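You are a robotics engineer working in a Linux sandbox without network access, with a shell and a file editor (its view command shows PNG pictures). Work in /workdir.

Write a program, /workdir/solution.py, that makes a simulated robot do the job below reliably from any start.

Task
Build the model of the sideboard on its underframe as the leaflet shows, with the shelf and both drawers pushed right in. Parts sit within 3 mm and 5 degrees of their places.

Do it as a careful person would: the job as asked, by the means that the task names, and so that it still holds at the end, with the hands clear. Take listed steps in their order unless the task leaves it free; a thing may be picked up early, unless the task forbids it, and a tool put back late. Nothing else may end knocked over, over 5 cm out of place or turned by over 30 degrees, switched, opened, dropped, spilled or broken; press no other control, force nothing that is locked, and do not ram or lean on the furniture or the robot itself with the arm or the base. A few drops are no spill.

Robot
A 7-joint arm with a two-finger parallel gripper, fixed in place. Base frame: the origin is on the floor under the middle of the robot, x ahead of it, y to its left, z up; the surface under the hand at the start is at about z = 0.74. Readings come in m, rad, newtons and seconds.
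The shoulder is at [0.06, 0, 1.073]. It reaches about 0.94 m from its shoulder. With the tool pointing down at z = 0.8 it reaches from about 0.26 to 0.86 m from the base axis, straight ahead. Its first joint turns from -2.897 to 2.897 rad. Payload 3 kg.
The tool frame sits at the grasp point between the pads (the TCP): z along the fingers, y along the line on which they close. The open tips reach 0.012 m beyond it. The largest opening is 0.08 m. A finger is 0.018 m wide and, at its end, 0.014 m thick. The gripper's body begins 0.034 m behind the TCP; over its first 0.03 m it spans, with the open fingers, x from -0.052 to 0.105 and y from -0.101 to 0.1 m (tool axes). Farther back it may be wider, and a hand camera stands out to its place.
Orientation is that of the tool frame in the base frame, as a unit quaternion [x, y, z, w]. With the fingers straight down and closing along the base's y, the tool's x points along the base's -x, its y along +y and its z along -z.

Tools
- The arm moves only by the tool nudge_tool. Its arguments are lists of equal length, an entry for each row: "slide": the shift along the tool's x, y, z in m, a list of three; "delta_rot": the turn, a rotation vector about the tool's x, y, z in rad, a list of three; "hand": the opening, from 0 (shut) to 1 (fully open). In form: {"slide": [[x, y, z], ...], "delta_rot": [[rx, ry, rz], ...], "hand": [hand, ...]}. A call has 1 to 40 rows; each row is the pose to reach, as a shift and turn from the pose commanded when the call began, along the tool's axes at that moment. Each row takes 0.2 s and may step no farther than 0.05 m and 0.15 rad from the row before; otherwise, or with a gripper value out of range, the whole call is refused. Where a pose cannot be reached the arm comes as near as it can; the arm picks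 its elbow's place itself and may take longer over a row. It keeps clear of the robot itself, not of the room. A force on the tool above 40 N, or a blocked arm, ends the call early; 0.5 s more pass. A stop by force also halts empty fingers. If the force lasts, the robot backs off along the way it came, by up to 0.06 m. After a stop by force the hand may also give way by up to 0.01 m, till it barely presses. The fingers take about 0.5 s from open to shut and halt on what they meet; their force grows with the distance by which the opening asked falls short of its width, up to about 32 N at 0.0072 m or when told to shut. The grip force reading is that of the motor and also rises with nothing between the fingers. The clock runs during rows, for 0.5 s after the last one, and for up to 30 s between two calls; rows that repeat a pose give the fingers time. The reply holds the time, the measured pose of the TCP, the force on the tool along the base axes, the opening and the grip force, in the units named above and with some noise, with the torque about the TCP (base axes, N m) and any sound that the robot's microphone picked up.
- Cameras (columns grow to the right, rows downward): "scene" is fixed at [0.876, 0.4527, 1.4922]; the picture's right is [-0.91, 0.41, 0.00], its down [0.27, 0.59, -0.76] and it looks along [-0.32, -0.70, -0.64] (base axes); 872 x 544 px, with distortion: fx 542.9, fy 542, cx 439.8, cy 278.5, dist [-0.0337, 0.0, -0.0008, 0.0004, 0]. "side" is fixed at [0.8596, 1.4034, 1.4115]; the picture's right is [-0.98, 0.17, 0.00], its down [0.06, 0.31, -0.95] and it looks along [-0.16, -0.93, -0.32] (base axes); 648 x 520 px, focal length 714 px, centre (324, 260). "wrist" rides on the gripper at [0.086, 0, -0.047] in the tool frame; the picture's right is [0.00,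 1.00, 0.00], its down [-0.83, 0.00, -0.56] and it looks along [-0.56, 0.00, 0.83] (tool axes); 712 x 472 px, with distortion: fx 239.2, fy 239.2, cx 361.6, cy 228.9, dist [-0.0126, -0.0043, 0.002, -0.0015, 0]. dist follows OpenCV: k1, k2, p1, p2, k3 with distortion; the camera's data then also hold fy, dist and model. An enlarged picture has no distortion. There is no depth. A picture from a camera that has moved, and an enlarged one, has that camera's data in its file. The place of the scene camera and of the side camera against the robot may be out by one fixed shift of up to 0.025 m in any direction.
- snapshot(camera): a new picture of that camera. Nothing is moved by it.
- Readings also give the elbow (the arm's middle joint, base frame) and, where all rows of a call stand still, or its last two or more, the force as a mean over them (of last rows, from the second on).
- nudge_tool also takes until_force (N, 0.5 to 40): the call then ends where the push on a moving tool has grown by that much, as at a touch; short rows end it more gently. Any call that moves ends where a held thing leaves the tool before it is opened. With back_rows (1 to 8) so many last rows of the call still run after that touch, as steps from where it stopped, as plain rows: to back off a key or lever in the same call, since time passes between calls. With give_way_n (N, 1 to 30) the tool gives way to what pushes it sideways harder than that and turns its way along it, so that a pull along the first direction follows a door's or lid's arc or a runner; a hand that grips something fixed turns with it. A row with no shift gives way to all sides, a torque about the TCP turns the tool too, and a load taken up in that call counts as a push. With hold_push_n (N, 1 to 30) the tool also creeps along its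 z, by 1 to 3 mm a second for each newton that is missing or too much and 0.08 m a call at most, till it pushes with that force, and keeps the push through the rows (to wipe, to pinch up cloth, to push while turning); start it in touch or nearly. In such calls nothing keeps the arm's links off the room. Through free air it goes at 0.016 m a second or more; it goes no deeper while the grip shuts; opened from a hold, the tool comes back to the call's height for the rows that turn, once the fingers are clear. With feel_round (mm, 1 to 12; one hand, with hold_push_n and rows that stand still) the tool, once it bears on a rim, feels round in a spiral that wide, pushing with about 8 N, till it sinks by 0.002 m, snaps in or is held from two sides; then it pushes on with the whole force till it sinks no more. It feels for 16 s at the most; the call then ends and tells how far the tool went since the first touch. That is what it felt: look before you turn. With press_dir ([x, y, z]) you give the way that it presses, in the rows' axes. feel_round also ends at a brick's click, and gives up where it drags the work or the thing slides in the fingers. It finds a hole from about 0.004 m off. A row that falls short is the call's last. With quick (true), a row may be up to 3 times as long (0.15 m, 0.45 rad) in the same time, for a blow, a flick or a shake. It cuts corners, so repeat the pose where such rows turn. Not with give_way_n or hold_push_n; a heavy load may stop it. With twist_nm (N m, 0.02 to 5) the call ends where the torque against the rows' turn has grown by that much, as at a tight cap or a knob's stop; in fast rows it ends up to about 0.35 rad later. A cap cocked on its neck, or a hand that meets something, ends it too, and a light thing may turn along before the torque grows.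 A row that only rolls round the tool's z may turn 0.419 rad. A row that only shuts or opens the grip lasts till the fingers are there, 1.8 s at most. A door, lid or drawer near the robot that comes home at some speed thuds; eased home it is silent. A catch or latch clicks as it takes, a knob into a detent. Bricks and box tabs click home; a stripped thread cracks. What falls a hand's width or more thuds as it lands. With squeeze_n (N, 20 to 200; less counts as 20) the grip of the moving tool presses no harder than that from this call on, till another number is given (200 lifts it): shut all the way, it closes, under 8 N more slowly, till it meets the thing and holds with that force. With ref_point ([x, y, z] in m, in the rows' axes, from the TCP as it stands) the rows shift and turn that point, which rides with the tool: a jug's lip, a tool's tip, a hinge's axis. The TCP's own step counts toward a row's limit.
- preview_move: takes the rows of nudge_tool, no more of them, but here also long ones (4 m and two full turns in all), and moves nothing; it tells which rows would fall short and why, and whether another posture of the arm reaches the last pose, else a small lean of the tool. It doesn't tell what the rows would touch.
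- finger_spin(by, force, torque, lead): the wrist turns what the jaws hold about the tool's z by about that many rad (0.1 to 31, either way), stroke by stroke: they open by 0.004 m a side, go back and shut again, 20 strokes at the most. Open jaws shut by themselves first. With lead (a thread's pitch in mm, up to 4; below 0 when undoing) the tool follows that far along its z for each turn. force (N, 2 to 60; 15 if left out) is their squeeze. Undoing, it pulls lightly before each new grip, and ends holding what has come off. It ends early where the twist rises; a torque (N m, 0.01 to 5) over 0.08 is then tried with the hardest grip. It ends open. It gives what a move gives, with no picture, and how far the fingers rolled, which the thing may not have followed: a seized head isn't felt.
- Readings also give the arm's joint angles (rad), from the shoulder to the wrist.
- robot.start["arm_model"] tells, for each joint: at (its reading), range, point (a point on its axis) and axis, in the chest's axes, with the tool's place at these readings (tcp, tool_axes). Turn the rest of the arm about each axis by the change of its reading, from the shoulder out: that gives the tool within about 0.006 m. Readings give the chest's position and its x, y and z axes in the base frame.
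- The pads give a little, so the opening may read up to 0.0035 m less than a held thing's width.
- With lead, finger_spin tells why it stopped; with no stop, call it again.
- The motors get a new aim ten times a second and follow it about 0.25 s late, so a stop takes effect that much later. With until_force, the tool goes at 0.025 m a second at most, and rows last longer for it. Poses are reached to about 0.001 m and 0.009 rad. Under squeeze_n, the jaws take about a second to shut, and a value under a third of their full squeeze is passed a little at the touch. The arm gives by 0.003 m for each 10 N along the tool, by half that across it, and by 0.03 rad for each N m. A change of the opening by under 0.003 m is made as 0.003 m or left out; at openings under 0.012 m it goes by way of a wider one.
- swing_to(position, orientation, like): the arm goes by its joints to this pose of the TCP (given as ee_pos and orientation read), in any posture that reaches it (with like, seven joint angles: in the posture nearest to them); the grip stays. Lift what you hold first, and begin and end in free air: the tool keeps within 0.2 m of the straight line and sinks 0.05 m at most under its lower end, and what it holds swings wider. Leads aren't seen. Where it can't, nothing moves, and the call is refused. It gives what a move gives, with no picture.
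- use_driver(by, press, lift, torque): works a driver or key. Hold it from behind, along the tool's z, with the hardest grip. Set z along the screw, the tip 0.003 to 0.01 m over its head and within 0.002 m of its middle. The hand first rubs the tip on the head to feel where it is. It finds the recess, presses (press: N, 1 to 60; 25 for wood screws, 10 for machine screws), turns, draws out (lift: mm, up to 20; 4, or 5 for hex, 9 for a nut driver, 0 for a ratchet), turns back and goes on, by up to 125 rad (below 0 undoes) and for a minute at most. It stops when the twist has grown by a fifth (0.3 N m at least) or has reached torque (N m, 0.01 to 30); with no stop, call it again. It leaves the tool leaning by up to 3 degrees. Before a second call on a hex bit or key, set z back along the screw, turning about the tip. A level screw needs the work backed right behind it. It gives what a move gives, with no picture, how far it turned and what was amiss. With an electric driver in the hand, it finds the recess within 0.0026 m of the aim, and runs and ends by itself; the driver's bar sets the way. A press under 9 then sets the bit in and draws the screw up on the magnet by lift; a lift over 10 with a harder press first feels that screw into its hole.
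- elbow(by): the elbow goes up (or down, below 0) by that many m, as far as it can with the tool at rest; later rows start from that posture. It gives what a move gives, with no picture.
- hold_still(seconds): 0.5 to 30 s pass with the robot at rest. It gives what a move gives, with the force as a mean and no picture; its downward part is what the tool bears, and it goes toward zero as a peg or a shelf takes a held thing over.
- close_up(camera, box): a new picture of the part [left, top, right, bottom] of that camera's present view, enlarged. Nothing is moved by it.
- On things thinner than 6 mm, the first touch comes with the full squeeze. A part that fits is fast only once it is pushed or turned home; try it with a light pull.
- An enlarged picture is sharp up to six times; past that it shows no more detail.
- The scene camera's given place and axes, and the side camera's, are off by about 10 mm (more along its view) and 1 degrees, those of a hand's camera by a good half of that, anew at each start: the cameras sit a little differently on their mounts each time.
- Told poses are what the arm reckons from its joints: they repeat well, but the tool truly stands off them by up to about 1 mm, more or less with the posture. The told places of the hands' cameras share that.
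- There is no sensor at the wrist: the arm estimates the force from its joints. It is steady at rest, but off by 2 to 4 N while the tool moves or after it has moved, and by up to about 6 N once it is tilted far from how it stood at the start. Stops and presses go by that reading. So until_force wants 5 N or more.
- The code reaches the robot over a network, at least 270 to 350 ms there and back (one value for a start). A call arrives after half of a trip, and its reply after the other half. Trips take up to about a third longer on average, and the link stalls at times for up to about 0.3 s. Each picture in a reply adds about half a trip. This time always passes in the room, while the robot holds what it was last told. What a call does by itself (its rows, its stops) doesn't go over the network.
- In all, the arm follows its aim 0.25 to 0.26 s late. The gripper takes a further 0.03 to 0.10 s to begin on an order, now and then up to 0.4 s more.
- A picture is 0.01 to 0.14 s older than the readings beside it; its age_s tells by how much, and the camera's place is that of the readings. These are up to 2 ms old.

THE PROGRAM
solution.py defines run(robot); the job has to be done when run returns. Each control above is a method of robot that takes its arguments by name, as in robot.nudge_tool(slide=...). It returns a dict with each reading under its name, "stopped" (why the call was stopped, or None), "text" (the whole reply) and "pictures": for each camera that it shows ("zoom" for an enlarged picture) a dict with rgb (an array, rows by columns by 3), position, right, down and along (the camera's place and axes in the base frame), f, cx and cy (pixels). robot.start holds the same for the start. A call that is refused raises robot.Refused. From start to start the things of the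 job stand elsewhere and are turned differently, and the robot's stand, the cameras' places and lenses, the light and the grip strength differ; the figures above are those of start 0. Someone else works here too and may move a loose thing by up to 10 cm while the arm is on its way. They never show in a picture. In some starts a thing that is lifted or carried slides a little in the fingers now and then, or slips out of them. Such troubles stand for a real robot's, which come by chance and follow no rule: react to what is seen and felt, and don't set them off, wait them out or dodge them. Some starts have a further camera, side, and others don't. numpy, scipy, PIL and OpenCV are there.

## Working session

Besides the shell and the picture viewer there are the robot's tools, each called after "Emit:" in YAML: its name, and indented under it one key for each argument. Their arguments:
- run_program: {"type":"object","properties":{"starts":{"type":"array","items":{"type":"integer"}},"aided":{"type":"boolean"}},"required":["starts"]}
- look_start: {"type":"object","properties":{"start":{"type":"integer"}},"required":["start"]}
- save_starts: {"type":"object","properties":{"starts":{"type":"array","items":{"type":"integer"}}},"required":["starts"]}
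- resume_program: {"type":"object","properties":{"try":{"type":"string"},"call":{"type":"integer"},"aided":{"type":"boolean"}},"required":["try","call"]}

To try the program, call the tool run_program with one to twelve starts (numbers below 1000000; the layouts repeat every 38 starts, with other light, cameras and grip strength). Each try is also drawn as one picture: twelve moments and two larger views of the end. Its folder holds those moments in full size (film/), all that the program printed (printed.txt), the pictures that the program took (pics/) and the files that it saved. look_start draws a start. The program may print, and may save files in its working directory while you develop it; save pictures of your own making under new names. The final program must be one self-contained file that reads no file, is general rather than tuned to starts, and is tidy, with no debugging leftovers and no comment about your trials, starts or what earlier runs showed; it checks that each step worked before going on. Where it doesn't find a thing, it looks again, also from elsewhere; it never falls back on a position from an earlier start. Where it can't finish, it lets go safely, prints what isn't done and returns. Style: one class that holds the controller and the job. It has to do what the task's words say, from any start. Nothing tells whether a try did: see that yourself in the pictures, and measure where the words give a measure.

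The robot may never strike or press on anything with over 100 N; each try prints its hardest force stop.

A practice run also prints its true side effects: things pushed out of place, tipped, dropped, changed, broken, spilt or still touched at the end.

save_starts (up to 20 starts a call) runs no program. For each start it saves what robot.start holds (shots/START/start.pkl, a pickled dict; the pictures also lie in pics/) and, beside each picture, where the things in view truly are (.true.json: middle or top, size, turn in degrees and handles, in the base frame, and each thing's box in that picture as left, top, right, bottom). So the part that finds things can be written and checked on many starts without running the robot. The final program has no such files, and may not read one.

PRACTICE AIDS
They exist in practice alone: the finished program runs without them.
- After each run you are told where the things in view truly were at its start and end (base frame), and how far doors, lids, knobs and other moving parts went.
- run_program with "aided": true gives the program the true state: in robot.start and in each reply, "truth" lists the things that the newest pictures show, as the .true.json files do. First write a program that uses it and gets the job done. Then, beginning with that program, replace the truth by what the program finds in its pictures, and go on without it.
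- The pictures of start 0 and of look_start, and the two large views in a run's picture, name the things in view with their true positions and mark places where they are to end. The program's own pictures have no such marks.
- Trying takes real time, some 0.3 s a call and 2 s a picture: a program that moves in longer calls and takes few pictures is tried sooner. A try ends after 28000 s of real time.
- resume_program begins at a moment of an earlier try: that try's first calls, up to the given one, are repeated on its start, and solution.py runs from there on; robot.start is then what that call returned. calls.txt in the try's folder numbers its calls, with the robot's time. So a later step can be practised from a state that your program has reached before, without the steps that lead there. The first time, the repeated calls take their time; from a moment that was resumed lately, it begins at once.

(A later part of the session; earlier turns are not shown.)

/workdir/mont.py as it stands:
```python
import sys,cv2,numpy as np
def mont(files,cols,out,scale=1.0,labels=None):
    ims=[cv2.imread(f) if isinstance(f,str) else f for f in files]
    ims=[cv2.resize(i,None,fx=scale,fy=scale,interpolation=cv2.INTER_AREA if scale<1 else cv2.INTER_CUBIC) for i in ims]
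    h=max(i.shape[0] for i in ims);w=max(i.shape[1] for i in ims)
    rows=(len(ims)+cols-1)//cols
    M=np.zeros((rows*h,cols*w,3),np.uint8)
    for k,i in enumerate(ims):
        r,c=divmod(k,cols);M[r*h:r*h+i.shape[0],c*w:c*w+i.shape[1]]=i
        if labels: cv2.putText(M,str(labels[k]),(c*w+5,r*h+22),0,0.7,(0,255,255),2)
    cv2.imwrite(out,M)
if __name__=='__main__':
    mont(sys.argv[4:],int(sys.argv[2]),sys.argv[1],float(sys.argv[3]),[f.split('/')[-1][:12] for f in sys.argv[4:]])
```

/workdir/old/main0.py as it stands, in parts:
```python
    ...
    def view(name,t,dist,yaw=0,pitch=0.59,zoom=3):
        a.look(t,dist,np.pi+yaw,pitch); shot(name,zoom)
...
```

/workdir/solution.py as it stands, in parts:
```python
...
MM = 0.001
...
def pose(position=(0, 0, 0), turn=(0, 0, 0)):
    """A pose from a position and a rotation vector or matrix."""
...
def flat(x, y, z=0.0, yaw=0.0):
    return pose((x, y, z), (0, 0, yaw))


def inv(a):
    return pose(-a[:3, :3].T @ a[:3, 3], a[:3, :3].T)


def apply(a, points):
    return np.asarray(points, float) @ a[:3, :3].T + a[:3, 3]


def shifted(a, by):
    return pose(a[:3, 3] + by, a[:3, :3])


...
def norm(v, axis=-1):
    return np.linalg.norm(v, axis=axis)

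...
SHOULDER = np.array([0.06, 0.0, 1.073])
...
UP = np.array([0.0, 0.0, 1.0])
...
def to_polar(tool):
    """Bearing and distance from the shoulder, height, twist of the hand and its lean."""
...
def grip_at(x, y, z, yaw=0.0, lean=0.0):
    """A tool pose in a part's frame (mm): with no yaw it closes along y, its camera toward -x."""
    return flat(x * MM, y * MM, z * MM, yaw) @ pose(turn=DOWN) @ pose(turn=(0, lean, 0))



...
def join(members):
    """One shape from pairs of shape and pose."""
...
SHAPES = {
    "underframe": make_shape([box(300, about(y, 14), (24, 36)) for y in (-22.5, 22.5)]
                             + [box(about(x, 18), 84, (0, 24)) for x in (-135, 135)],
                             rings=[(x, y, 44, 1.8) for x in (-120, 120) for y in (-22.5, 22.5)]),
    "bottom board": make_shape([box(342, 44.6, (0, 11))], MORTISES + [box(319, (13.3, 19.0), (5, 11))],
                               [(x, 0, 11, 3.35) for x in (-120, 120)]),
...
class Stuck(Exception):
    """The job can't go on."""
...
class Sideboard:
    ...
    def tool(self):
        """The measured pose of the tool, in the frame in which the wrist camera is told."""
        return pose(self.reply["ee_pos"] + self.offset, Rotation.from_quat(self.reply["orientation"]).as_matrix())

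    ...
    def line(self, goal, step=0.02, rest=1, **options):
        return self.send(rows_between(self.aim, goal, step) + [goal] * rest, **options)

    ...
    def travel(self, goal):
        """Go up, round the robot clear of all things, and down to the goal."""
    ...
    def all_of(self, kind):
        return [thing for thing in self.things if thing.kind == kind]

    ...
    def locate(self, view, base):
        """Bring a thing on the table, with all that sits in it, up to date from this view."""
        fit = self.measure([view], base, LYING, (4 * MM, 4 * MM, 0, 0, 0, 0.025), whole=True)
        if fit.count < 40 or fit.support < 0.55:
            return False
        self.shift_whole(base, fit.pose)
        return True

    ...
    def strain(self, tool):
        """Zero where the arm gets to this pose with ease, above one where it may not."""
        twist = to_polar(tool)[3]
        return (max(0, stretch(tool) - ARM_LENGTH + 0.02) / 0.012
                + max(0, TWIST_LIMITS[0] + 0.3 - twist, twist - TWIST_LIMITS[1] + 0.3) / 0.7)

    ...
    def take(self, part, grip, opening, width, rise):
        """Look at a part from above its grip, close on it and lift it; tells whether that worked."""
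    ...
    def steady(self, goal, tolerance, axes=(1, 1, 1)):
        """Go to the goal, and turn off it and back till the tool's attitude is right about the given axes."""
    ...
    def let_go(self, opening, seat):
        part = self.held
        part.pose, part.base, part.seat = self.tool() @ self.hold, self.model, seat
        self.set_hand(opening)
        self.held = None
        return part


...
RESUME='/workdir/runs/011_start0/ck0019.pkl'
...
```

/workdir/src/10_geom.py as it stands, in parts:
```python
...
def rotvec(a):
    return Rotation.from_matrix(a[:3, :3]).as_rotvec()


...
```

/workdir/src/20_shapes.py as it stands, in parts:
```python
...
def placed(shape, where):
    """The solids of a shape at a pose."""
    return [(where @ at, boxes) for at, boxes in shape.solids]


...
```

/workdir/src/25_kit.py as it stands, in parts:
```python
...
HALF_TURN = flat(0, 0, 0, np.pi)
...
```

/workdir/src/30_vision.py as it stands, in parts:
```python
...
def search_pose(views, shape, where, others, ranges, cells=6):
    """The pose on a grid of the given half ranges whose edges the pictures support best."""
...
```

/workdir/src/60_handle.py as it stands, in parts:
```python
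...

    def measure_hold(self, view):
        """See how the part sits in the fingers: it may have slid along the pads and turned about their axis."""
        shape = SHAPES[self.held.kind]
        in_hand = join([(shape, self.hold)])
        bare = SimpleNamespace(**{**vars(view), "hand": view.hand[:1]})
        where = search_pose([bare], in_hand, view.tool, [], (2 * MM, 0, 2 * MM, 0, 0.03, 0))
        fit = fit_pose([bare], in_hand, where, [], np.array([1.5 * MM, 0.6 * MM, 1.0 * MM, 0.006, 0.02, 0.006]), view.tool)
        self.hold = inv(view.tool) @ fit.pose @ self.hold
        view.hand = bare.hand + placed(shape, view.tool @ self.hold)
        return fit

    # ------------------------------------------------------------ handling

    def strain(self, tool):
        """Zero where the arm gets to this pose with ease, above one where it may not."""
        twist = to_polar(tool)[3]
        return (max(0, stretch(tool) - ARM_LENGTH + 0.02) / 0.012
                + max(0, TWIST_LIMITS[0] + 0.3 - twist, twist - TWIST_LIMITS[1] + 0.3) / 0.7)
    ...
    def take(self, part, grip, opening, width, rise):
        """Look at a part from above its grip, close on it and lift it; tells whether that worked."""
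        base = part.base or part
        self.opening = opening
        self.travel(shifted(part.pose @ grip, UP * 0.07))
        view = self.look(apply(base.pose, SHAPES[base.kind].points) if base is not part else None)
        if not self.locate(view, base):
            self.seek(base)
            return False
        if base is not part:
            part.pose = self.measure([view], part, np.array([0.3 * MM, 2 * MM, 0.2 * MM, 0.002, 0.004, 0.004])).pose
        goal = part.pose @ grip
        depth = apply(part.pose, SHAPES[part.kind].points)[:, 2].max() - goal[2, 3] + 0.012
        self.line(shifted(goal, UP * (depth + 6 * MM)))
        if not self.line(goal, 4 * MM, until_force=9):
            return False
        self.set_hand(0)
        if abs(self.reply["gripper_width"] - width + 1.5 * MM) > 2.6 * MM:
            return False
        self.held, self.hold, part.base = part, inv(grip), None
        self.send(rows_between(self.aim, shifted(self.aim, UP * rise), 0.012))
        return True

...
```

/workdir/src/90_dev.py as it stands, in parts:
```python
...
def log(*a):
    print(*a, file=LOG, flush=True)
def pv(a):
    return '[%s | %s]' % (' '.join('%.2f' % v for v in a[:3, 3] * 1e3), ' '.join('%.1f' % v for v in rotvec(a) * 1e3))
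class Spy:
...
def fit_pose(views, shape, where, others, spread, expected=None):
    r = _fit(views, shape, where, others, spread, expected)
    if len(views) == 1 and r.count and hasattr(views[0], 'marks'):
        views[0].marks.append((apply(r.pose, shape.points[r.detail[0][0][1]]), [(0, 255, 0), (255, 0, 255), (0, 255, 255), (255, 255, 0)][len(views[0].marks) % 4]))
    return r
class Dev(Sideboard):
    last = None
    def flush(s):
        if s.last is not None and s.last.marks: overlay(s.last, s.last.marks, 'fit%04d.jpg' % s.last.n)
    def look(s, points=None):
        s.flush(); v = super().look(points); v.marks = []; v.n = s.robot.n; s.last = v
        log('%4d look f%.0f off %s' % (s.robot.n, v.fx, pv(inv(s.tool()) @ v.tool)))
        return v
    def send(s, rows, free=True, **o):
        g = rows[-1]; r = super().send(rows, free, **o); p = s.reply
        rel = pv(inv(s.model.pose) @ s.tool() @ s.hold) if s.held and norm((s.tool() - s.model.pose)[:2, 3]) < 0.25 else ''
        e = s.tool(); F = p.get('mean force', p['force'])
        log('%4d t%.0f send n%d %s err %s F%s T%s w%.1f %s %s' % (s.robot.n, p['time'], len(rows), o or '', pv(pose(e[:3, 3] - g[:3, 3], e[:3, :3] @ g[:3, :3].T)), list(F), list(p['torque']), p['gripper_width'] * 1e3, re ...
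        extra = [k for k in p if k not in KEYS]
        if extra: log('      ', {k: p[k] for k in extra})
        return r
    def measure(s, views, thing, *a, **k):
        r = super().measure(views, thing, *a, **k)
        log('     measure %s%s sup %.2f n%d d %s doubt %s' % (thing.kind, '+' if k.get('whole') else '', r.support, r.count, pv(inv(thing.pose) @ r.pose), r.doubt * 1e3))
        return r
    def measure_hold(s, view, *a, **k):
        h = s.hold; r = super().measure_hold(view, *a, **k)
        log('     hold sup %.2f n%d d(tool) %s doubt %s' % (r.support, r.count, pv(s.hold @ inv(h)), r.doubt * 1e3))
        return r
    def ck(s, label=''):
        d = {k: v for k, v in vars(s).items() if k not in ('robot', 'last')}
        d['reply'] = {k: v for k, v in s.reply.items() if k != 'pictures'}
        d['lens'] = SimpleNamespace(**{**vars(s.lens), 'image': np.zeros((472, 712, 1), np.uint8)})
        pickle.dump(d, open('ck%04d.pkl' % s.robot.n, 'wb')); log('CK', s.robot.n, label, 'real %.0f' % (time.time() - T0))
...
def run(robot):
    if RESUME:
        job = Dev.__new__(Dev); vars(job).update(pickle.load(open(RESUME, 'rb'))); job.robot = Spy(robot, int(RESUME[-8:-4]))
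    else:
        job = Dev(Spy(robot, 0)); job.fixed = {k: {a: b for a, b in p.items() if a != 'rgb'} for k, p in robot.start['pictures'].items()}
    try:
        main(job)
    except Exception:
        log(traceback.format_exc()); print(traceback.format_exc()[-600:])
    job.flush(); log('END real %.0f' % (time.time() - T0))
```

View /workdir/v/a.png

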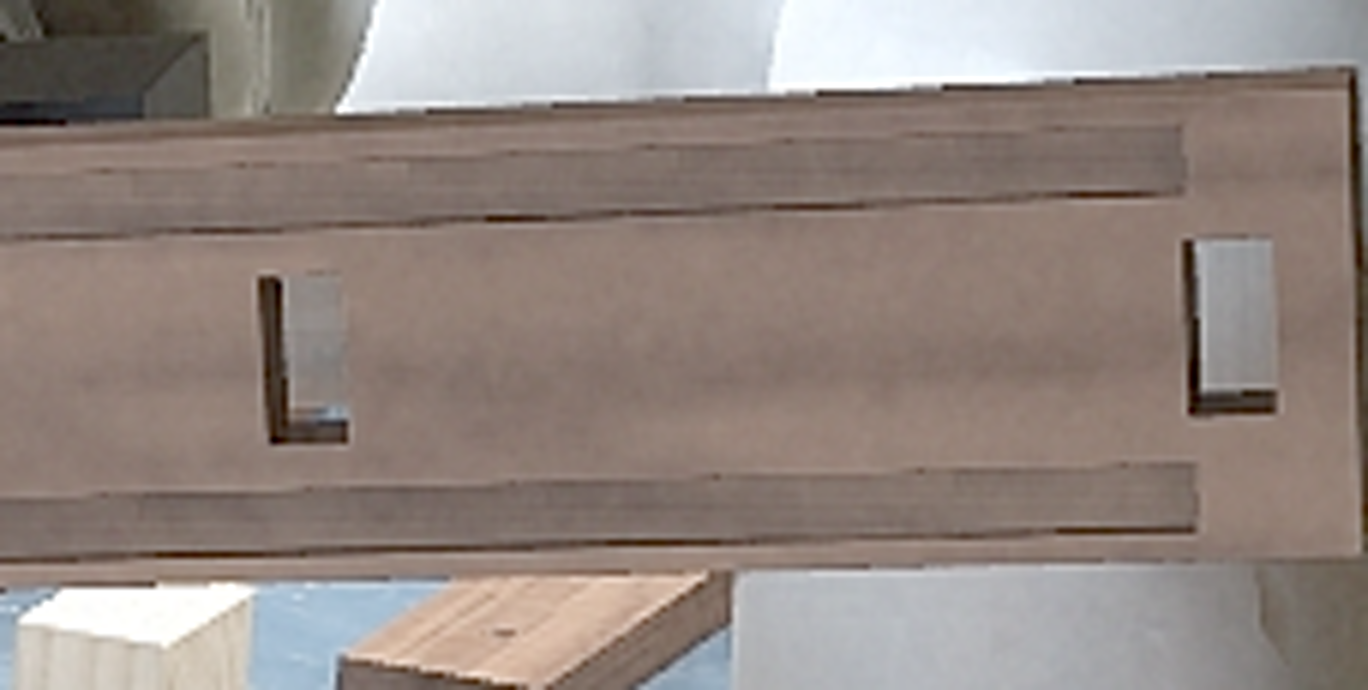

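```bash
cd /workdir; python3 - <<'E'
p='/workdir/src/90_dev.py'; s=open(p).read()
s=s.replace("""    if RESUME:
        job = Dev.__new__(Dev); vars(job).update(pickle.load(open(RESUME, 'rb'))); job.robot = Spy(robot, int(RESUME[-8:-4]))
""","""    if robot.start['time'] > 1:
        import glob
        cks = [(f, pickle.load(open(f, 'rb'))) for f in sorted(glob.glob('/workdir/runs/*/ck*.pkl'), reverse=True)]
        f, d = min(cks, key=lambda c: norm(np.subtract(c[1]['reply']['ee_pos'], robot.start['ee_pos'])) + 1e-4 * abs(c[1]['reply']['time'] - robot.start['time']))
        log('resumed', f)
        job = Dev.__new__(Dev); vars(job).update(d); job.robot = Spy(robot, int(f[-8:-4])); job.resumed = True
""").replace("    last = None\n","    last = None; resumed = False\n")
open(p,'w').write(s)
E
cat > build.py <<'E'
import sys,glob,os
src=''.join(open(f).read() for f in sorted(glob.glob('/workdir/src/[0-8]*.py')))
if sys.argv[1]=='final':
    src=''.join(l for l in src.splitlines(True) if '#DEV' not in l).rstrip()+'\n'
else:
    src+='\n'+open('/workdir/src/90_dev.py').read()+'\n'+open(sys.argv[1]).read()
compile(src,'solution.py','exec'); open('/workdir/solution.py','w').write(src)
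E
cat > x/e3.py <<'E'
def upright(s,kind,x,yaws,mode):
    while True:
        parts=[p for p in s.all_of(kind) if p.base is not s.model]
        parts=[p for p in parts if norm(p.pose[:2,3]-SHOULDER[:2])==min(norm(q.pose[:2,3]-SHOULDER[:2]) for q in parts)]
        opts=[(flat(x*MM,0,0.0365,y),grip_at(0,0,82.5,np.pi/2+y+t)) for y in yaws for t in (0,)]
        seat,grip=min(opts,key=lambda o:s.strain(parts[0].pose@o[1])+0.01*abs(to_polar(parts[0].pose@o[1])[3])); part=parts[0]
        log('strain',s.strain(part.pose@grip),to_polar(part.pose@grip),to_polar(s.model.pose@seat@grip))
        if s.take(part,grip,0.016,0.007,0.05): break
    side=-np.sign(x) or 1
    s.travel(shifted(s.model.pose@seat@inv(s.hold),s.model.pose[:3,:3]@[side*0.011,0,0.018]))
    v=s.look(np.vstack([apply(s.tool()@s.hold,SHAPES[kind].points)]))
    s.measure_hold(v); s.locate(v,s.model)
    slots=[]
    for b in sorted(s.all_of('bottom board'),key=lambda b:b.seat[1,3]):
        f=s.measure([v],b,np.array([.4,.4,.2,2,1,2])*MM); slots.append(apply(f.pose@inv(b.seat),[x*MM,b.seat[1,3],0.0365]))
    loc=apply(inv(s.model.pose),slots); log('slots',loc*1e3)
    d=loc[1]-loc[0]; target=s.model.pose@flat(*loc.mean(0),np.arctan2(-d[0],d[1]))@pose(turn=seat[:3,:3])
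    goal=target@inv(s.hold)
    s.steady(shifted(goal,UP*0.013),0.003)
    if mode=='tap':
        for k in range(10):
            s.line(shifted(goal,UP*0.0085),0.003)
            if (s.tool()-goal)[2,3]<0.0095: break
            s.line(shifted(goal,UP*0.0125))
        else:
            s.ck('failed'); raise Stuck('x')
        s.line(goal,0.002,until_force=8)
    else:
        s.line(shifted(goal,UP*0.0095),0.003)
        s.send([s.aim]*3,free=False,hold_push_n=8,feel_round=2); log(s.reply['text'])
        s.aim=s.tool()
    s.measure_hold(s.look(apply(s.tool()@s.hold,SHAPES[kind].points)))
    s.let_go(0.016,seat); part.pose=s.model.pose@seat
    s.line(shifted(s.aim,UP*0.05))
    v=s.look(); s.locate(v,s.model); s.measure([v],part,np.array([.5,.5,2,10,10,10])*MM)
    s.ck(kind)
def main(s):
    if not s.resumed: return
    for b,y in zip(sorted(s.all_of('bottom board'),key=lambda b:b.seat[1,3]),(0,0)): b.pose=s.model.pose@b.seat
    upright(s,'grooved upright',0,[np.pi],'tap')
    upright(s,'grooved upright',78,[0],'feel')
    upright(s,'upright',-78,[0,np.pi],'tap')
    upright(s,'upright',163,[0,np.pi],'feel')
    upright(s,'upright',-163,[0,np.pi],'tap')
E
python3 build.py x/e3.py; grep -h CK runs/011_start{1,2,6}/log.txt
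```

```text
CK 18 surveyed real 103
CK 32 b1 real 160
CK 47 b2 real 198
CK 18 surveyed real 99
CK 32 b1 real 156
CK 50 b2 real 201
CK 19 surveyed real 106
CK 33 b1 real 162
CK 48 b2 real 197
```

Emit:
resume_program:
  try: "011_start1"
  call: 47

```text
start 1: the program ran to its end; ended at 171 s after 32 calls; force stops 0; side effects: model upright is still touched; picture: runs/013_start1/film.png
truly, at the start (base frame, m): model underframe middle [0.552, -0.007, 0.762], turned -87.0 degrees; bottom board middle [0.41, 0.226, 0.746], turned -92.0 degrees; top board middle [0.34, 0.195, 0.746], turned -90.0 degrees; bottom board middle [0.42, -0.233, 0.746], turned 86.0 degrees; top board middle [0.315, -0.184, 0.745], turned 83.0 degrees; upright middle [0.555, 0.395, 0.801], turned 174.0 degrees; upright middle [0.59, 0.391, 0.801], turned 174.0 degrees; grooved upright middle [0.485, 0.402, 0.801], turned 174.0 degrees; grooved upright middle [0.52, 0.398, 0.801], turned 174.0 degrees; upright middle [0.625, 0.388, 0.801], turned 174.0 degrees; wide back panel middle [0.603, -0.383, 0.795], turned -101.0 degrees; narrow back panel middle [0.637, -0.389, 0.795], turned -101.0 degrees; narrow back panel middle [0.672, -0.396, 0.795], turned -101.0 degrees; wide back panel middle [0.706, -0.403, 0.795], turned -101.0 degrees; striped model door middle [0.534, -0.37, 0.795], turned -101.0 degrees; striped model door middle [0.568, -0.376, 0.795], turned -101.0 degrees
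truly, at the end (base frame, m): model underframe middle [0.552, -0.007, 0.762], turned -87.0 degrees; bottom board middle [0.529, -0.008, 0.781], turned -87.0 degrees; top board middle [0.34, 0.195, 0.746], turned -90.0 degrees; bottom board middle [0.575, -0.005, 0.781], turned 93.0 degrees; top board middle [0.315, -0.184, 0.745], turned 83.0 degrees; upright middle [0.555, 0.395, 0.801], turned 174.0 degrees; upright middle [0.59, 0.391, 0.801], turned 174.0 degrees; grooved upright middle [0.554, -0.006, 0.841], turned -87.0 degrees; grooved upright middle [0.52, 0.398, 0.801], turned 174.0 degrees; upright middle [0.625, 0.388, 0.801], turned 174.0 degrees; wide back panel middle [0.603, -0.383, 0.795], turned -101.0 degrees; narrow back panel middle [0.637, -0.389, 0.795], turned -101.0 degrees; narrow back panel middle [0.672, -0.396, 0.795], turned -101.0 degrees; wide back panel middle [0.706, -0.403, 0.795], turned -101.0 degrees; striped model door middle [0.534, -0.37, 0.795], turned -101.0 degrees; striped model door middle [0.568, -0.376, 0.795], turned -101.0 degrees
Traceback (most recent call last):
  File "solution.py", line 981, in run
    main(job)
    ~~~~^^^^^
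  File "solution.py", line 1025, in main
    upright(s,'grooved upright',0,[np.pi],'tap')
    ~~~~~~~^^^^^^^^^^^^^^^^^^^^^^^^^^^^^^^^^^^^^
  File "solution.py", line 1011, in upright
    s.ck('failed'); raise Stuck('x')
                    ^^^^^^^^^^^^^^^^
<run_path>.Stuck: x
```

```bash
cd /workdir; head -32 runs/013_start1/log.txt | cut -c1-210; python3 mont.py v/b.png 2 1 runs/013_start1/fit*.jpg
```

```text
resumed /workdir/runs/011_start1/ck0047.pkl
strain 0.7374027701189712 [ 0.75  0.59  0.83  3.86  0.   -0.  ] [-0.02  0.49  0.86  0.07 -0.   -0.  ]
  49 t122 send n26  err [-0.31 -0.45 -0.10 | -5.4 3.9 0.3] F[0.58, -0.05, -1.1] T[-0.07, -0.11, 0.16] w15.8  
  50 look f506 off [0.15 -0.02 -0.12 | -1.1 2.0 -2.7]
     measure upright rack+ sup 0.73 n1369 d [0.42 -0.81 -0.51 | -1.0 -0.4 2.5] doubt [0.03 0.02 0.03 0.33 0.28 0.24]
     measure grooved upright sup 0.64 n292 d [-0.13 -0.19 -0.27 | -1.5 2.0 -0.3] doubt [0.05 0.15 0.17 1.37 0.68 0.98]
  51 t124 send n3  err [-0.20 -0.21 0.70 | -3.1 2.0 -1.9] F[-0.4, -0.5, 1.4] T[0.18, -0.04, 0.17] w15.8  
  52 t127 send n12 {'until_force': 9} err [-0.30 -0.21 0.14 | -3.1 2.0 -1.9] F[1.1, 0.3, 0.8] T[-0.09, -0.02, 0.31] w15.8  
  53 t128 send n1  err [-0.18 -0.29 0.24 | -1.6 0.4 -1.8] F[1.15, 0.25, 0.83] T[-0.1, -0.04, 0.3] w6.5  
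  54 t130 send n5  err [-0.28 0.11 0.24 | -2.9 1.9 -1.8] F[1.2, 0.7, -1.0] T[-0.12, 0.08, 0.04] w6.5  
  56 t140 send n42  err [-0.01 0.75 -0.94 | 4.2 -0.9 3.1] F[-0.6, 0.6, 0.3] T[-0.08, -0.26, 0.31] w6.5 [9.91 0.12 53.56 | -6.5 1.7 -3138.5] 
  57 look f319 off [0.24 0.12 0.12 | -0.1 2.1 -2.3]
     hold sup 0.62 n252 d(tool) [1.76 -0.31 -0.41 | -8.7 7.4 1.7] doubt [0.14 0.04 0.06 0.69 1.42 1.18]
     measure underframe+ sup 0.97 n1208 d [-0.75 0.40 -0.28 | 4.3 0.9 0.0] doubt [0.05 0.05 0.04 0.82 0.42 0.26]
     measure bottom board sup 0.97 n580 d [0.05 0.09 -0.10 | 3.2 -1.1 0.5] doubt [0.06 0.04 0.08 1.7  0.71 0.35]
     measure bottom board sup 0.98 n566 d [0.14 0.38 -0.19 | -4.9 0.4 0.1] doubt [0.09 0.06 0.06 1.52 0.55 0.57]
slots [[ -0.05 -22.59  36.4 ]
 [  0.14  22.88  36.31]]
  58 t142 send n2  err [0.18 0.13 -0.52 | 3.6 3.0 -2.3] F[-1.2, -1.0, -0.3] T[0.15, -0.19, 0.18] w6.5 [-0.40 0.20 48.83 | 5.9 4.3 3135.0] 
  59 t144 send n3  err [0.08 0.23 -0.62 | 1.7 0.9 -0.3] F[-0.9, -0.8, 1.3] T[-0.05, -0.2, 0.2] w6.5 [-0.33 0.26 48.73 | 2.7 1.3 3137.0] 
  60 t145 send n3  err [0.88 0.53 2.48 | -0.4 0.9 1.6] F[-0.3, -1.1, 6.7] T[0.02, -0.05, 0.27] w6.5 [-0.42 1.06 47.33 | -0.5 1.4 3139.0] 
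  61 t146 send n2  err [-0.32 0.33 -0.92 | 1.7 0.9 -0.3] F[-0.7, -0.5, -0.1] T[-0.13, -0.04, 0.11] w6.5 [-0.45 -0.14 47.93 | 2.7 1.3 3137.0] 
  62 t148 send n3  err [0.48 0.23 2.08 | -0.4 0.9 1.6] F[-0.8, -0.8, 7.2] T[-0.02, 0.08, 0.1] w6.5 [-0.14 0.64 46.93 | -0.5 1.4 3139.0] 
  63 t149 send n2  err [-0.02 0.03 -0.92 | 1.7 0.9 -0.3] F[-0.1, -1.0, -0.7] T[0.05, -0.07, 0.13] w6.5 [-0.13 0.15 47.93 | 2.7 1.3 3137.0] 
  64 t151 send n3  err [0.68 0.23 2.38 | 1.7 0.9 -0.3] F[0.2, -0.1, 6.6] T[-0.13, 0.01, 0.15] w6.5 [-0.30 0.85 47.23 | 2.7 1.3 3137.0] 
  65 t152 send n2  err [-0.22 -0.47 -0.72 | 1.7 0.9 -0.3] F[-0.3, -0.3, -1.7] T[-0.1, -0.19, 0.19] w6.5 [0.36 -0.08 48.13 | 2.7 1.3 3137.0] 
  66 t153 send n3  err [0.58 -0.47 2.18 | -0.4 0.9 1.6] F[-1.2, 0.3, 5.0] T[-0.16, -0.22, 0.07] w6.5 [0.57 0.71 47.03 | -0.5 1.4 3139.0] 
  67 t155 send n2  err [0.28 -0.37 -1.22 | 1.7 0.9 -0.3] F[0.1, 0.6, -1.9] T[-0.12, -0.16, -0.03] w6.5 [0.28 0.42 47.63 | 2.7 1.3 3137.0] 
  68 t156 send n3  err [0.98 -0.27 2.28 | 1.6 0.9 1.7] F[1.5, -0.9, 7.1] T[-0.15, 0.29, 0.19] w6.5 [0.22 1.12 47.13 | 2.7 1.3 3139.0] 
  69 t157 send n2  err [-0.12 -0.57 -1.02 | 1.7 0.9 -0.3] F[1.0, -0.1, -1.3] T[-0.1, 0.05, 0.15] w6.5 [0.46 0.01 47.83 | 2.7 1.3 3137.0] 
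  70 t159 send n3  err [0.78 0.03 2.08 | -2.4 2.8 1.6] F[-0.2, -1.4, 6.5] T[-0.19, 0.05, 0.2] w6.5 [0.24 0.76 46.93 | -3.5 4.6 3139.0] 
  71 t160 send n2  err [-0.32 -0.17 -1.22 | 1.7 0.9 -0.3] F[1.3, -0.3, -2.1] T[-0.01, -0.03, 0.16] w6.5 [0.05 -0.17 47.63 | 2.7 1.3 3137.0] 
```

View /workdir/v/b.png

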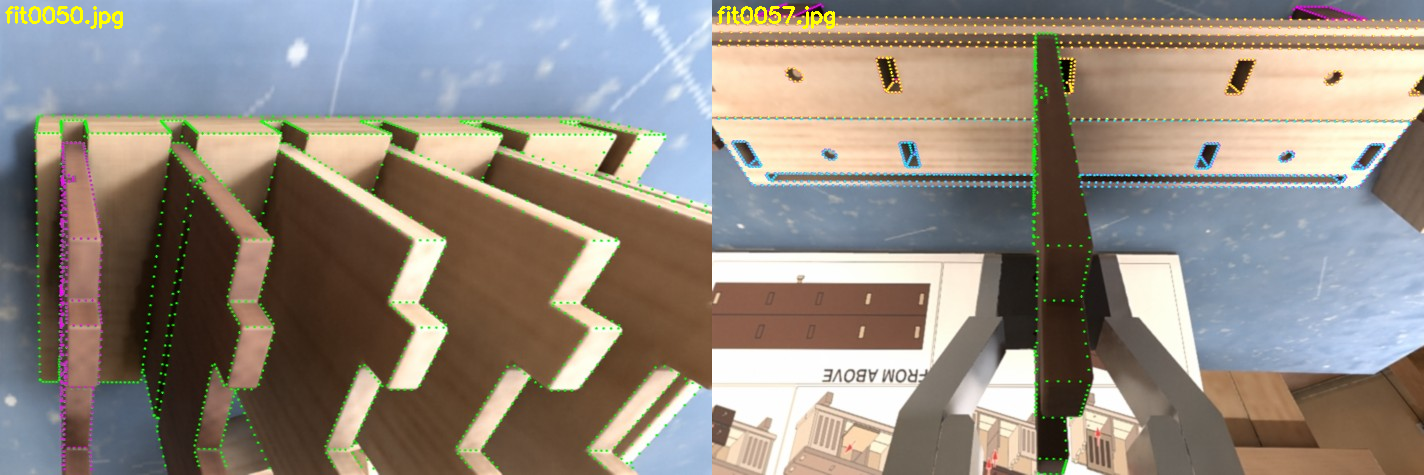

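```bash
cd /workdir; ls runs/013_start1/pics | tr '\n' ' '; python3 -c "
import cv2,glob,numpy as np
f=sorted(glob.glob('runs/013_start1/pics/*zoom.png'))[-1]
i=cv2.imread(f); j=cv2.imread('runs/013_start1/fit0057.jpg')
g=lambda a: cv2.resize((((a/255.)**0.55)*255).astype('uint8'),None,fx=3,fy=3,interpolation=cv2.INTER_CUBIC)
cv2.imwrite('v/a.png',np.hstack([g(i[0:237,300:410]),g(j[0:237,300:410]),g(i[235:472,300:410]),g(j[235:472,300:410])]))"
```

```text
061_wrist.json 061_wrist.png 065_zoom.json 065_zoom.png 074_zoom.json 074_zoom.png 
```

View /workdir/v/a.png

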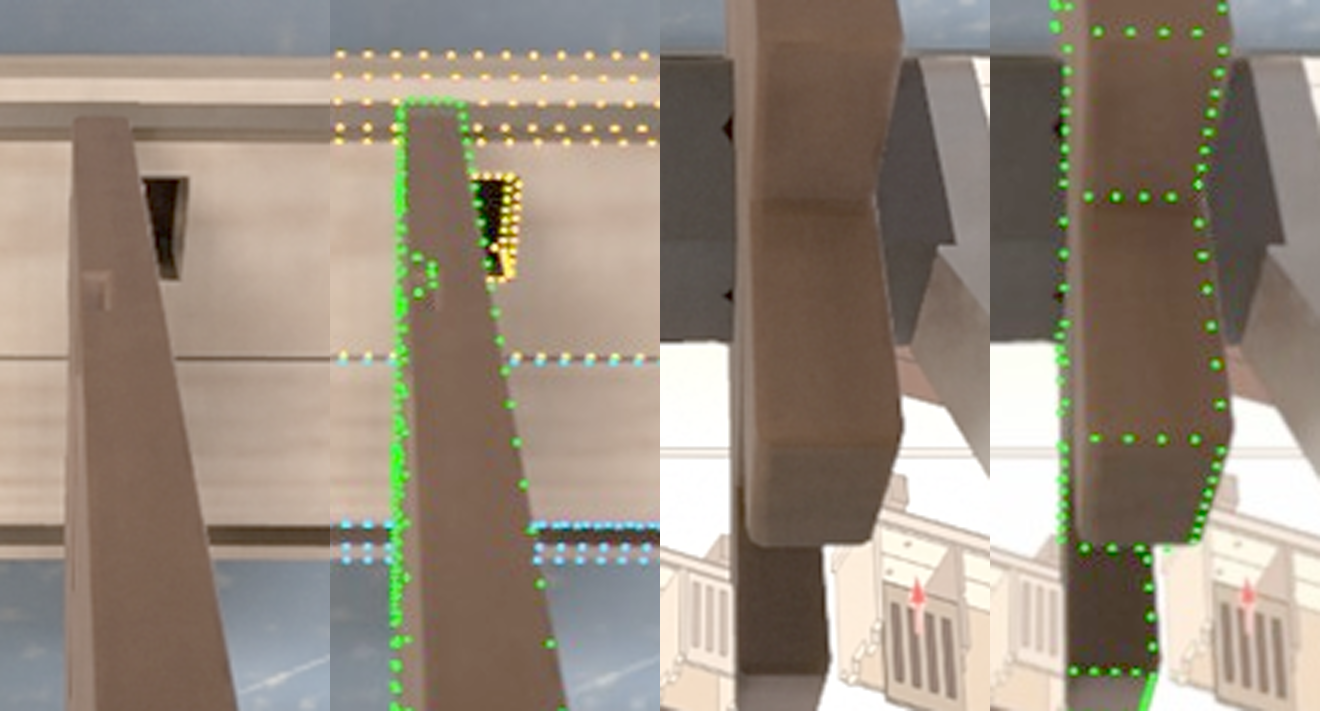

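```bash
cd /workdir; cat > x/e4.py <<'E'
def main(s):
    s.line(shifted(s.aim,-UP*0.003),0.003)
    s.send([s.aim]*3,free=False,hold_push_n=8,feel_round=4); log(s.reply['text'])
    v=s.look(); s.locate(v,s.model); s.measure_hold(v)
E
python3 build.py x/e4.py; grep CK runs/013_start1/log.txt
```

```text
CK 79 failed real 181
```

Emit:
resume_program:
  try: "013_start1"
  call: 79

```text
start 1: the program ran to its end; ended at 191 s after 3 calls; force stops 0; side effects: model upright is still touched; picture: runs/014_start1/film.png
truly, at the start (base frame, m): model underframe middle [0.552, -0.007, 0.762], turned -87.0 degrees; bottom board middle [0.41, 0.226, 0.746], turned -92.0 degrees; top board middle [0.34, 0.195, 0.746], turned -90.0 degrees; bottom board middle [0.42, -0.233, 0.746], turned 86.0 degrees; top board middle [0.315, -0.184, 0.745], turned 83.0 degrees; upright middle [0.555, 0.395, 0.801], turned 174.0 degrees; upright middle [0.59, 0.391, 0.801], turned 174.0 degrees; grooved upright middle [0.485, 0.402, 0.801], turned 174.0 degrees; grooved upright middle [0.52, 0.398, 0.801], turned 174.0 degrees; upright middle [0.625, 0.388, 0.801], turned 174.0 degrees; wide back panel middle [0.603, -0.383, 0.795], turned -101.0 degrees; narrow back panel middle [0.637, -0.389, 0.795], turned -101.0 degrees; narrow back panel middle [0.672, -0.396, 0.795], turned -101.0 degrees; wide back panel middle [0.706, -0.403, 0.795], turned -101.0 degrees; striped model door middle [0.534, -0.37, 0.795], turned -101.0 degrees; striped model door middle [0.568, -0.376, 0.795], turned -101.0 degrees
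truly, at the end (base frame, m): model underframe middle [0.553, -0.006, 0.762], turned -88.0 degrees; bottom board middle [0.531, -0.007, 0.781], turned -88.0 degrees; top board middle [0.34, 0.195, 0.746], turned -90.0 degrees; bottom board middle [0.576, -0.005, 0.781], turned 92.0 degrees; top board middle [0.315, -0.184, 0.745], turned 83.0 degrees; upright middle [0.555, 0.395, 0.801], turned 174.0 degrees; upright middle [0.59, 0.391, 0.801], turned 174.0 degrees; grooved upright middle [0.554, -0.006, 0.83], turned -88.0 degrees; grooved upright middle [0.52, 0.398, 0.801], turned 174.0 degrees; upright middle [0.625, 0.388, 0.801], turned 174.0 degrees; wide back panel middle [0.603, -0.383, 0.795], turned -101.0 degrees; narrow back panel middle [0.637, -0.389, 0.795], turned -101.0 degrees; narrow back panel middle [0.672, -0.396, 0.795], turned -101.0 degrees; wide back panel middle [0.706, -0.403, 0.795], turned -101.0 degrees; striped model door middle [0.534, -0.37, 0.795], turned -101.0 degrees; striped model door middle [0.568, -0.376, 0.795], turned -101.0 degrees
```

```bash
cd /workdir; cat runs/014_start1/log.txt | cut -c1-400
```

```text
resumed /workdir/runs/013_start1/ck0079.pkl
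  80 t172 send n3  err [-0.73 0.03 -0.68 | 1.6 0.9 -0.3] F[-0.1, -0.3, -0.7] T[-0.04, 0.03, 0.27] w6.5 [-0.17 -0.57 45.14 | 2.7 1.3 3137.0] 
  81 t190 send n3 {'hold_push_n': 8, 'feel_round': 4} err [0.90 0.23 -9.85 | 3.7 -3.2 -16.3] F[-0.1, -0.32, 7.21] T[0.1, -0.04, 0.34] w6.5 [-0.46 1.30 35.92 | 5.6 -5.1 3121.0] 
       {'the tool went since the first touch': [0.0003, 0.0004, -0.0006]}
time: 190.0
ee_pos: [0.5548, -0.0063, 0.8584]
orientation: [-0.016, 1.0, -0.002, 0.009]
force: [-3.2, 0.1, 9.0]
mean force: [-0.1, -0.32, 7.21]
torque: [0.1, -0.04, 0.34]
gripper_width: 0.0065
finger_force: 39.8
joint angles: [-0.784, 0.304, 0.728, 2.416, -0.419, 0.518, 0.255]
elbow: [0.207, -0.0691, 1.3558]
joints allow a turn about the tool's z of: [2.094, -4.363]
the tool went since the first touch: [0.0003, 0.0004, -0.0006]
chest position: [-0.0001, -0.0001, 1.0731]
chest axes: [[1.0, 0.0, 0.0002], [0.0, 1.0, 0.0], [-0.0002, 0.0, 1.0]]
  82 look f239 off [0.28 0.05 -0.17 | -0.1 0.9 -1.3]
     measure underframe+ sup 0.92 n1277 d [-0.34 0.91 -0.09 | -7.4 0.7 -12.8] doubt [0.06 0.05 0.04 0.81 0.4  0.28]
     hold sup 0.64 n231 d(tool) [-2.46 0.51 0.32 | 8.5 19.5 3.0] doubt [0.19 0.06 0.15 0.94 3.34 1.56]
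END real 125
```

```bash
cd /workdir; python3 - <<'E'
p='src/60_handle.py'; s=open(p).read()
a=s.index("    def measure_hold"); b=s.index("    # ------------------------------------------------------------ handling")
s=s[:a]+'''    def measure_hold(self, view):
        """See how the part sits in the fingers: it may have slid along the pads and turned about their axis."""
        shape = SHAPES[self.held.kind]
        in_hand = join([(shape, self.hold)])
        in_hand.weight *= 1 + 4 * np.abs(in_hand.along[:, 1])
        bare = SimpleNamespace(**{**vars(view), "hand": view.hand[:1]})
        fit = fit_pose([bare], in_hand, view.tool, [], np.array([0.15 * MM, 0.5 * MM, 0.15 * MM, 0.0015, 0.0015, 0.0015]))
        guess = search_pose([bare], in_hand, fit.pose, [], (4 * MM, 0, 6 * MM, 0, 0.08, 0), 10)
        slid = fit_pose([bare], in_hand, guess, [], np.array([MM, 0.3 * MM, MM, 0.0015, 0.015, 0.0015]))
        log('     kept %.2f %s slid %.2f %s' % (fit.support, pv(inv(view.tool) @ fit.pose), slid.support, pv(inv(view.tool) @ slid.pose)))  #DEV
        if slid.support > fit.support + 0.06:
            fit = slid
        self.hold = inv(view.tool) @ fit.pose @ self.hold
        view.hand = bare.hand + placed(shape, view.tool @ self.hold)
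        return fit

'''+s[b:]
s=s.replace('''        self.held, self.hold, part.base = part, inv(grip), None
''','''        off = inv(self.tool()) @ goal
        self.held, self.hold, part.base = part, pose(off[:3, 3] * (1, 0, 1), rotvec(off) * (0, 1, 0)) @ inv(grip), None
''')
open(p,'w').write(s)
E
cat > x/e3.py <<'E'
def aim(s,seat,x):
    side=-np.sign(x) or 1
    s.travel(shifted(s.model.pose@seat@inv(s.hold),s.model.pose[:3,:3]@[side*0.011,0,0.018]))
    v=s.look()
    s.measure_hold(v); s.locate(v,s.model)
    slots=[]
    for b in sorted(s.all_of('bottom board'),key=lambda b:b.seat[1,3]):
        f=s.measure([v],b,np.array([.4,.4,.2,2,1,2])*MM); slots.append(apply(f.pose@inv(b.seat),[x*MM,b.seat[1,3],0.0365]))
    loc=apply(inv(s.model.pose),slots); log('slots',loc[0]*1e3,loc[1]*1e3)
    d=loc[1]-loc[0]; return s.model.pose@flat(*loc.mean(0),np.arctan2(-d[0],d[1]))
def main(s):
    for b in s.all_of('bottom board'): b.pose=s.model.pose@b.seat
    kind,x='grooved upright',0
    if not s.held:
        part=s.all_of(kind)[1]; grip=grip_at(0,0,82.5,-np.pi/2)
        s.take(part,grip,0.016,0.007,0.05); aim(s,flat(0,0,0.0365,np.pi),0); s.ck('held')
    seat=flat(0,0,0.0365,np.pi)
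    for mode in ('wig','feel'):
      for off in ((0,0),(1.5,0),(0,1.5),(-1.2,-1.2)):
        log('TRIAL',mode,off)
        T=aim(s,seat,0)@flat(off[0]*MM,off[1]*MM)
        G=lambda dx,dy,z,tilt=0:T@pose((dx*MM,dy*MM,z*MM),(tilt,0,0))@HALF_TURN@inv(s.hold)
        if mode=='feel':
            s.line(G(0,0,13)); s.line(G(0,0,9),0.002)
            if (s.tool()-G(0,0,0))[2,3]>0.0097:
                s.send([s.aim]*3,free=False,hold_push_n=6,feel_round=3); s.aim=s.tool()
        else:
            t=0.04
            s.line(G(0,0,14.5,t)); 
            k=np.arange(1,37); r=0.6+2.2*k/36
            s.send([G(0,0,11,t)]+[G(a*np.cos(b),a*np.sin(b),9.7,t) for a,b in zip(r,k*np.pi/4)]+[G(0,0,9.7,t)],free=False)
            k=np.arange(1,13)
            s.send([G(0.7*np.sin(b*np.pi/2),1.5*np.cos(b*np.pi/2),9.7-b*0.2,t*(1-b/16)) for b in k]+[G(0,0,7.3)]*2,free=False)
        log('RESULT z %.1f'%((s.tool()-G(0,0,0))[2,3]*1e3))
        s.line(shifted(s.aim,UP*0.015),0.003)
E
python3 build.py x/e3.py
```

```text
(no output)
```

Emit:
resume_program:
  try: "011_start1"
  call: 47

```text
start 1: the program ran to its end; ended at 248 s after 54 calls; force stops 1, the hardest at 40 N; side effects: model upright is still touched; picture: runs/015_start1/film.png
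truly, at the start (base frame, m): model underframe middle [0.552, -0.007, 0.762], turned -87.0 degrees; bottom board middle [0.41, 0.226, 0.746], turned -92.0 degrees; top board middle [0.34, 0.195, 0.746], turned -90.0 degrees; bottom board middle [0.42, -0.233, 0.746], turned 86.0 degrees; top board middle [0.315, -0.184, 0.745], turned 83.0 degrees; upright middle [0.555, 0.395, 0.801], turned 174.0 degrees; upright middle [0.59, 0.391, 0.801], turned 174.0 degrees; grooved upright middle [0.485, 0.402, 0.801], turned 174.0 degrees; grooved upright middle [0.52, 0.398, 0.801], turned 174.0 degrees; upright middle [0.625, 0.388, 0.801], turned 174.0 degrees; wide back panel middle [0.603, -0.383, 0.795], turned -101.0 degrees; narrow back panel middle [0.637, -0.389, 0.795], turned -101.0 degrees; narrow back panel middle [0.672, -0.396, 0.795], turned -101.0 degrees; wide back panel middle [0.706, -0.403, 0.795], turned -101.0 degrees; striped model door middle [0.534, -0.37, 0.795], turned -101.0 degrees; striped model door middle [0.568, -0.376, 0.795], turned -101.0 degrees
truly, at the end (base frame, m): model underframe middle [0.55, -0.004, 0.762], turned -86.0 degrees; bottom board middle [0.528, -0.005, 0.781], turned -86.0 degrees; top board middle [0.34, 0.195, 0.746], turned -90.0 degrees; bottom board middle [0.573, -0.003, 0.781], turned 94.0 degrees; top board middle [0.315, -0.184, 0.745], turned 83.0 degrees; upright middle [0.555, 0.395, 0.801], turned 174.0 degrees; upright middle [0.59, 0.391, 0.801], turned 174.0 degrees; grooved upright middle [0.485, 0.402, 0.801], turned 174.0 degrees; grooved upright middle [0.549, -0.003, 0.854], turned -87.0 degrees; upright middle [0.625, 0.388, 0.801], turned 174.0 degrees; wide back panel middle [0.603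, -0.383, 0.795], turned -101.0 degrees; narrow back panel middle [0.637, -0.389, 0.795], turned -101.0 degrees; narrow back panel middle [0.672, -0.396, 0.795], turned -101.0 degrees; wide back panel middle [0.706, -0.403, 0.795], turned -101.0 degrees; striped model door middle [0.534, -0.37, 0.795], turned -101.0 degrees; striped model door middle [0.568, -0.376, 0.795], turned -101.0 degrees
```

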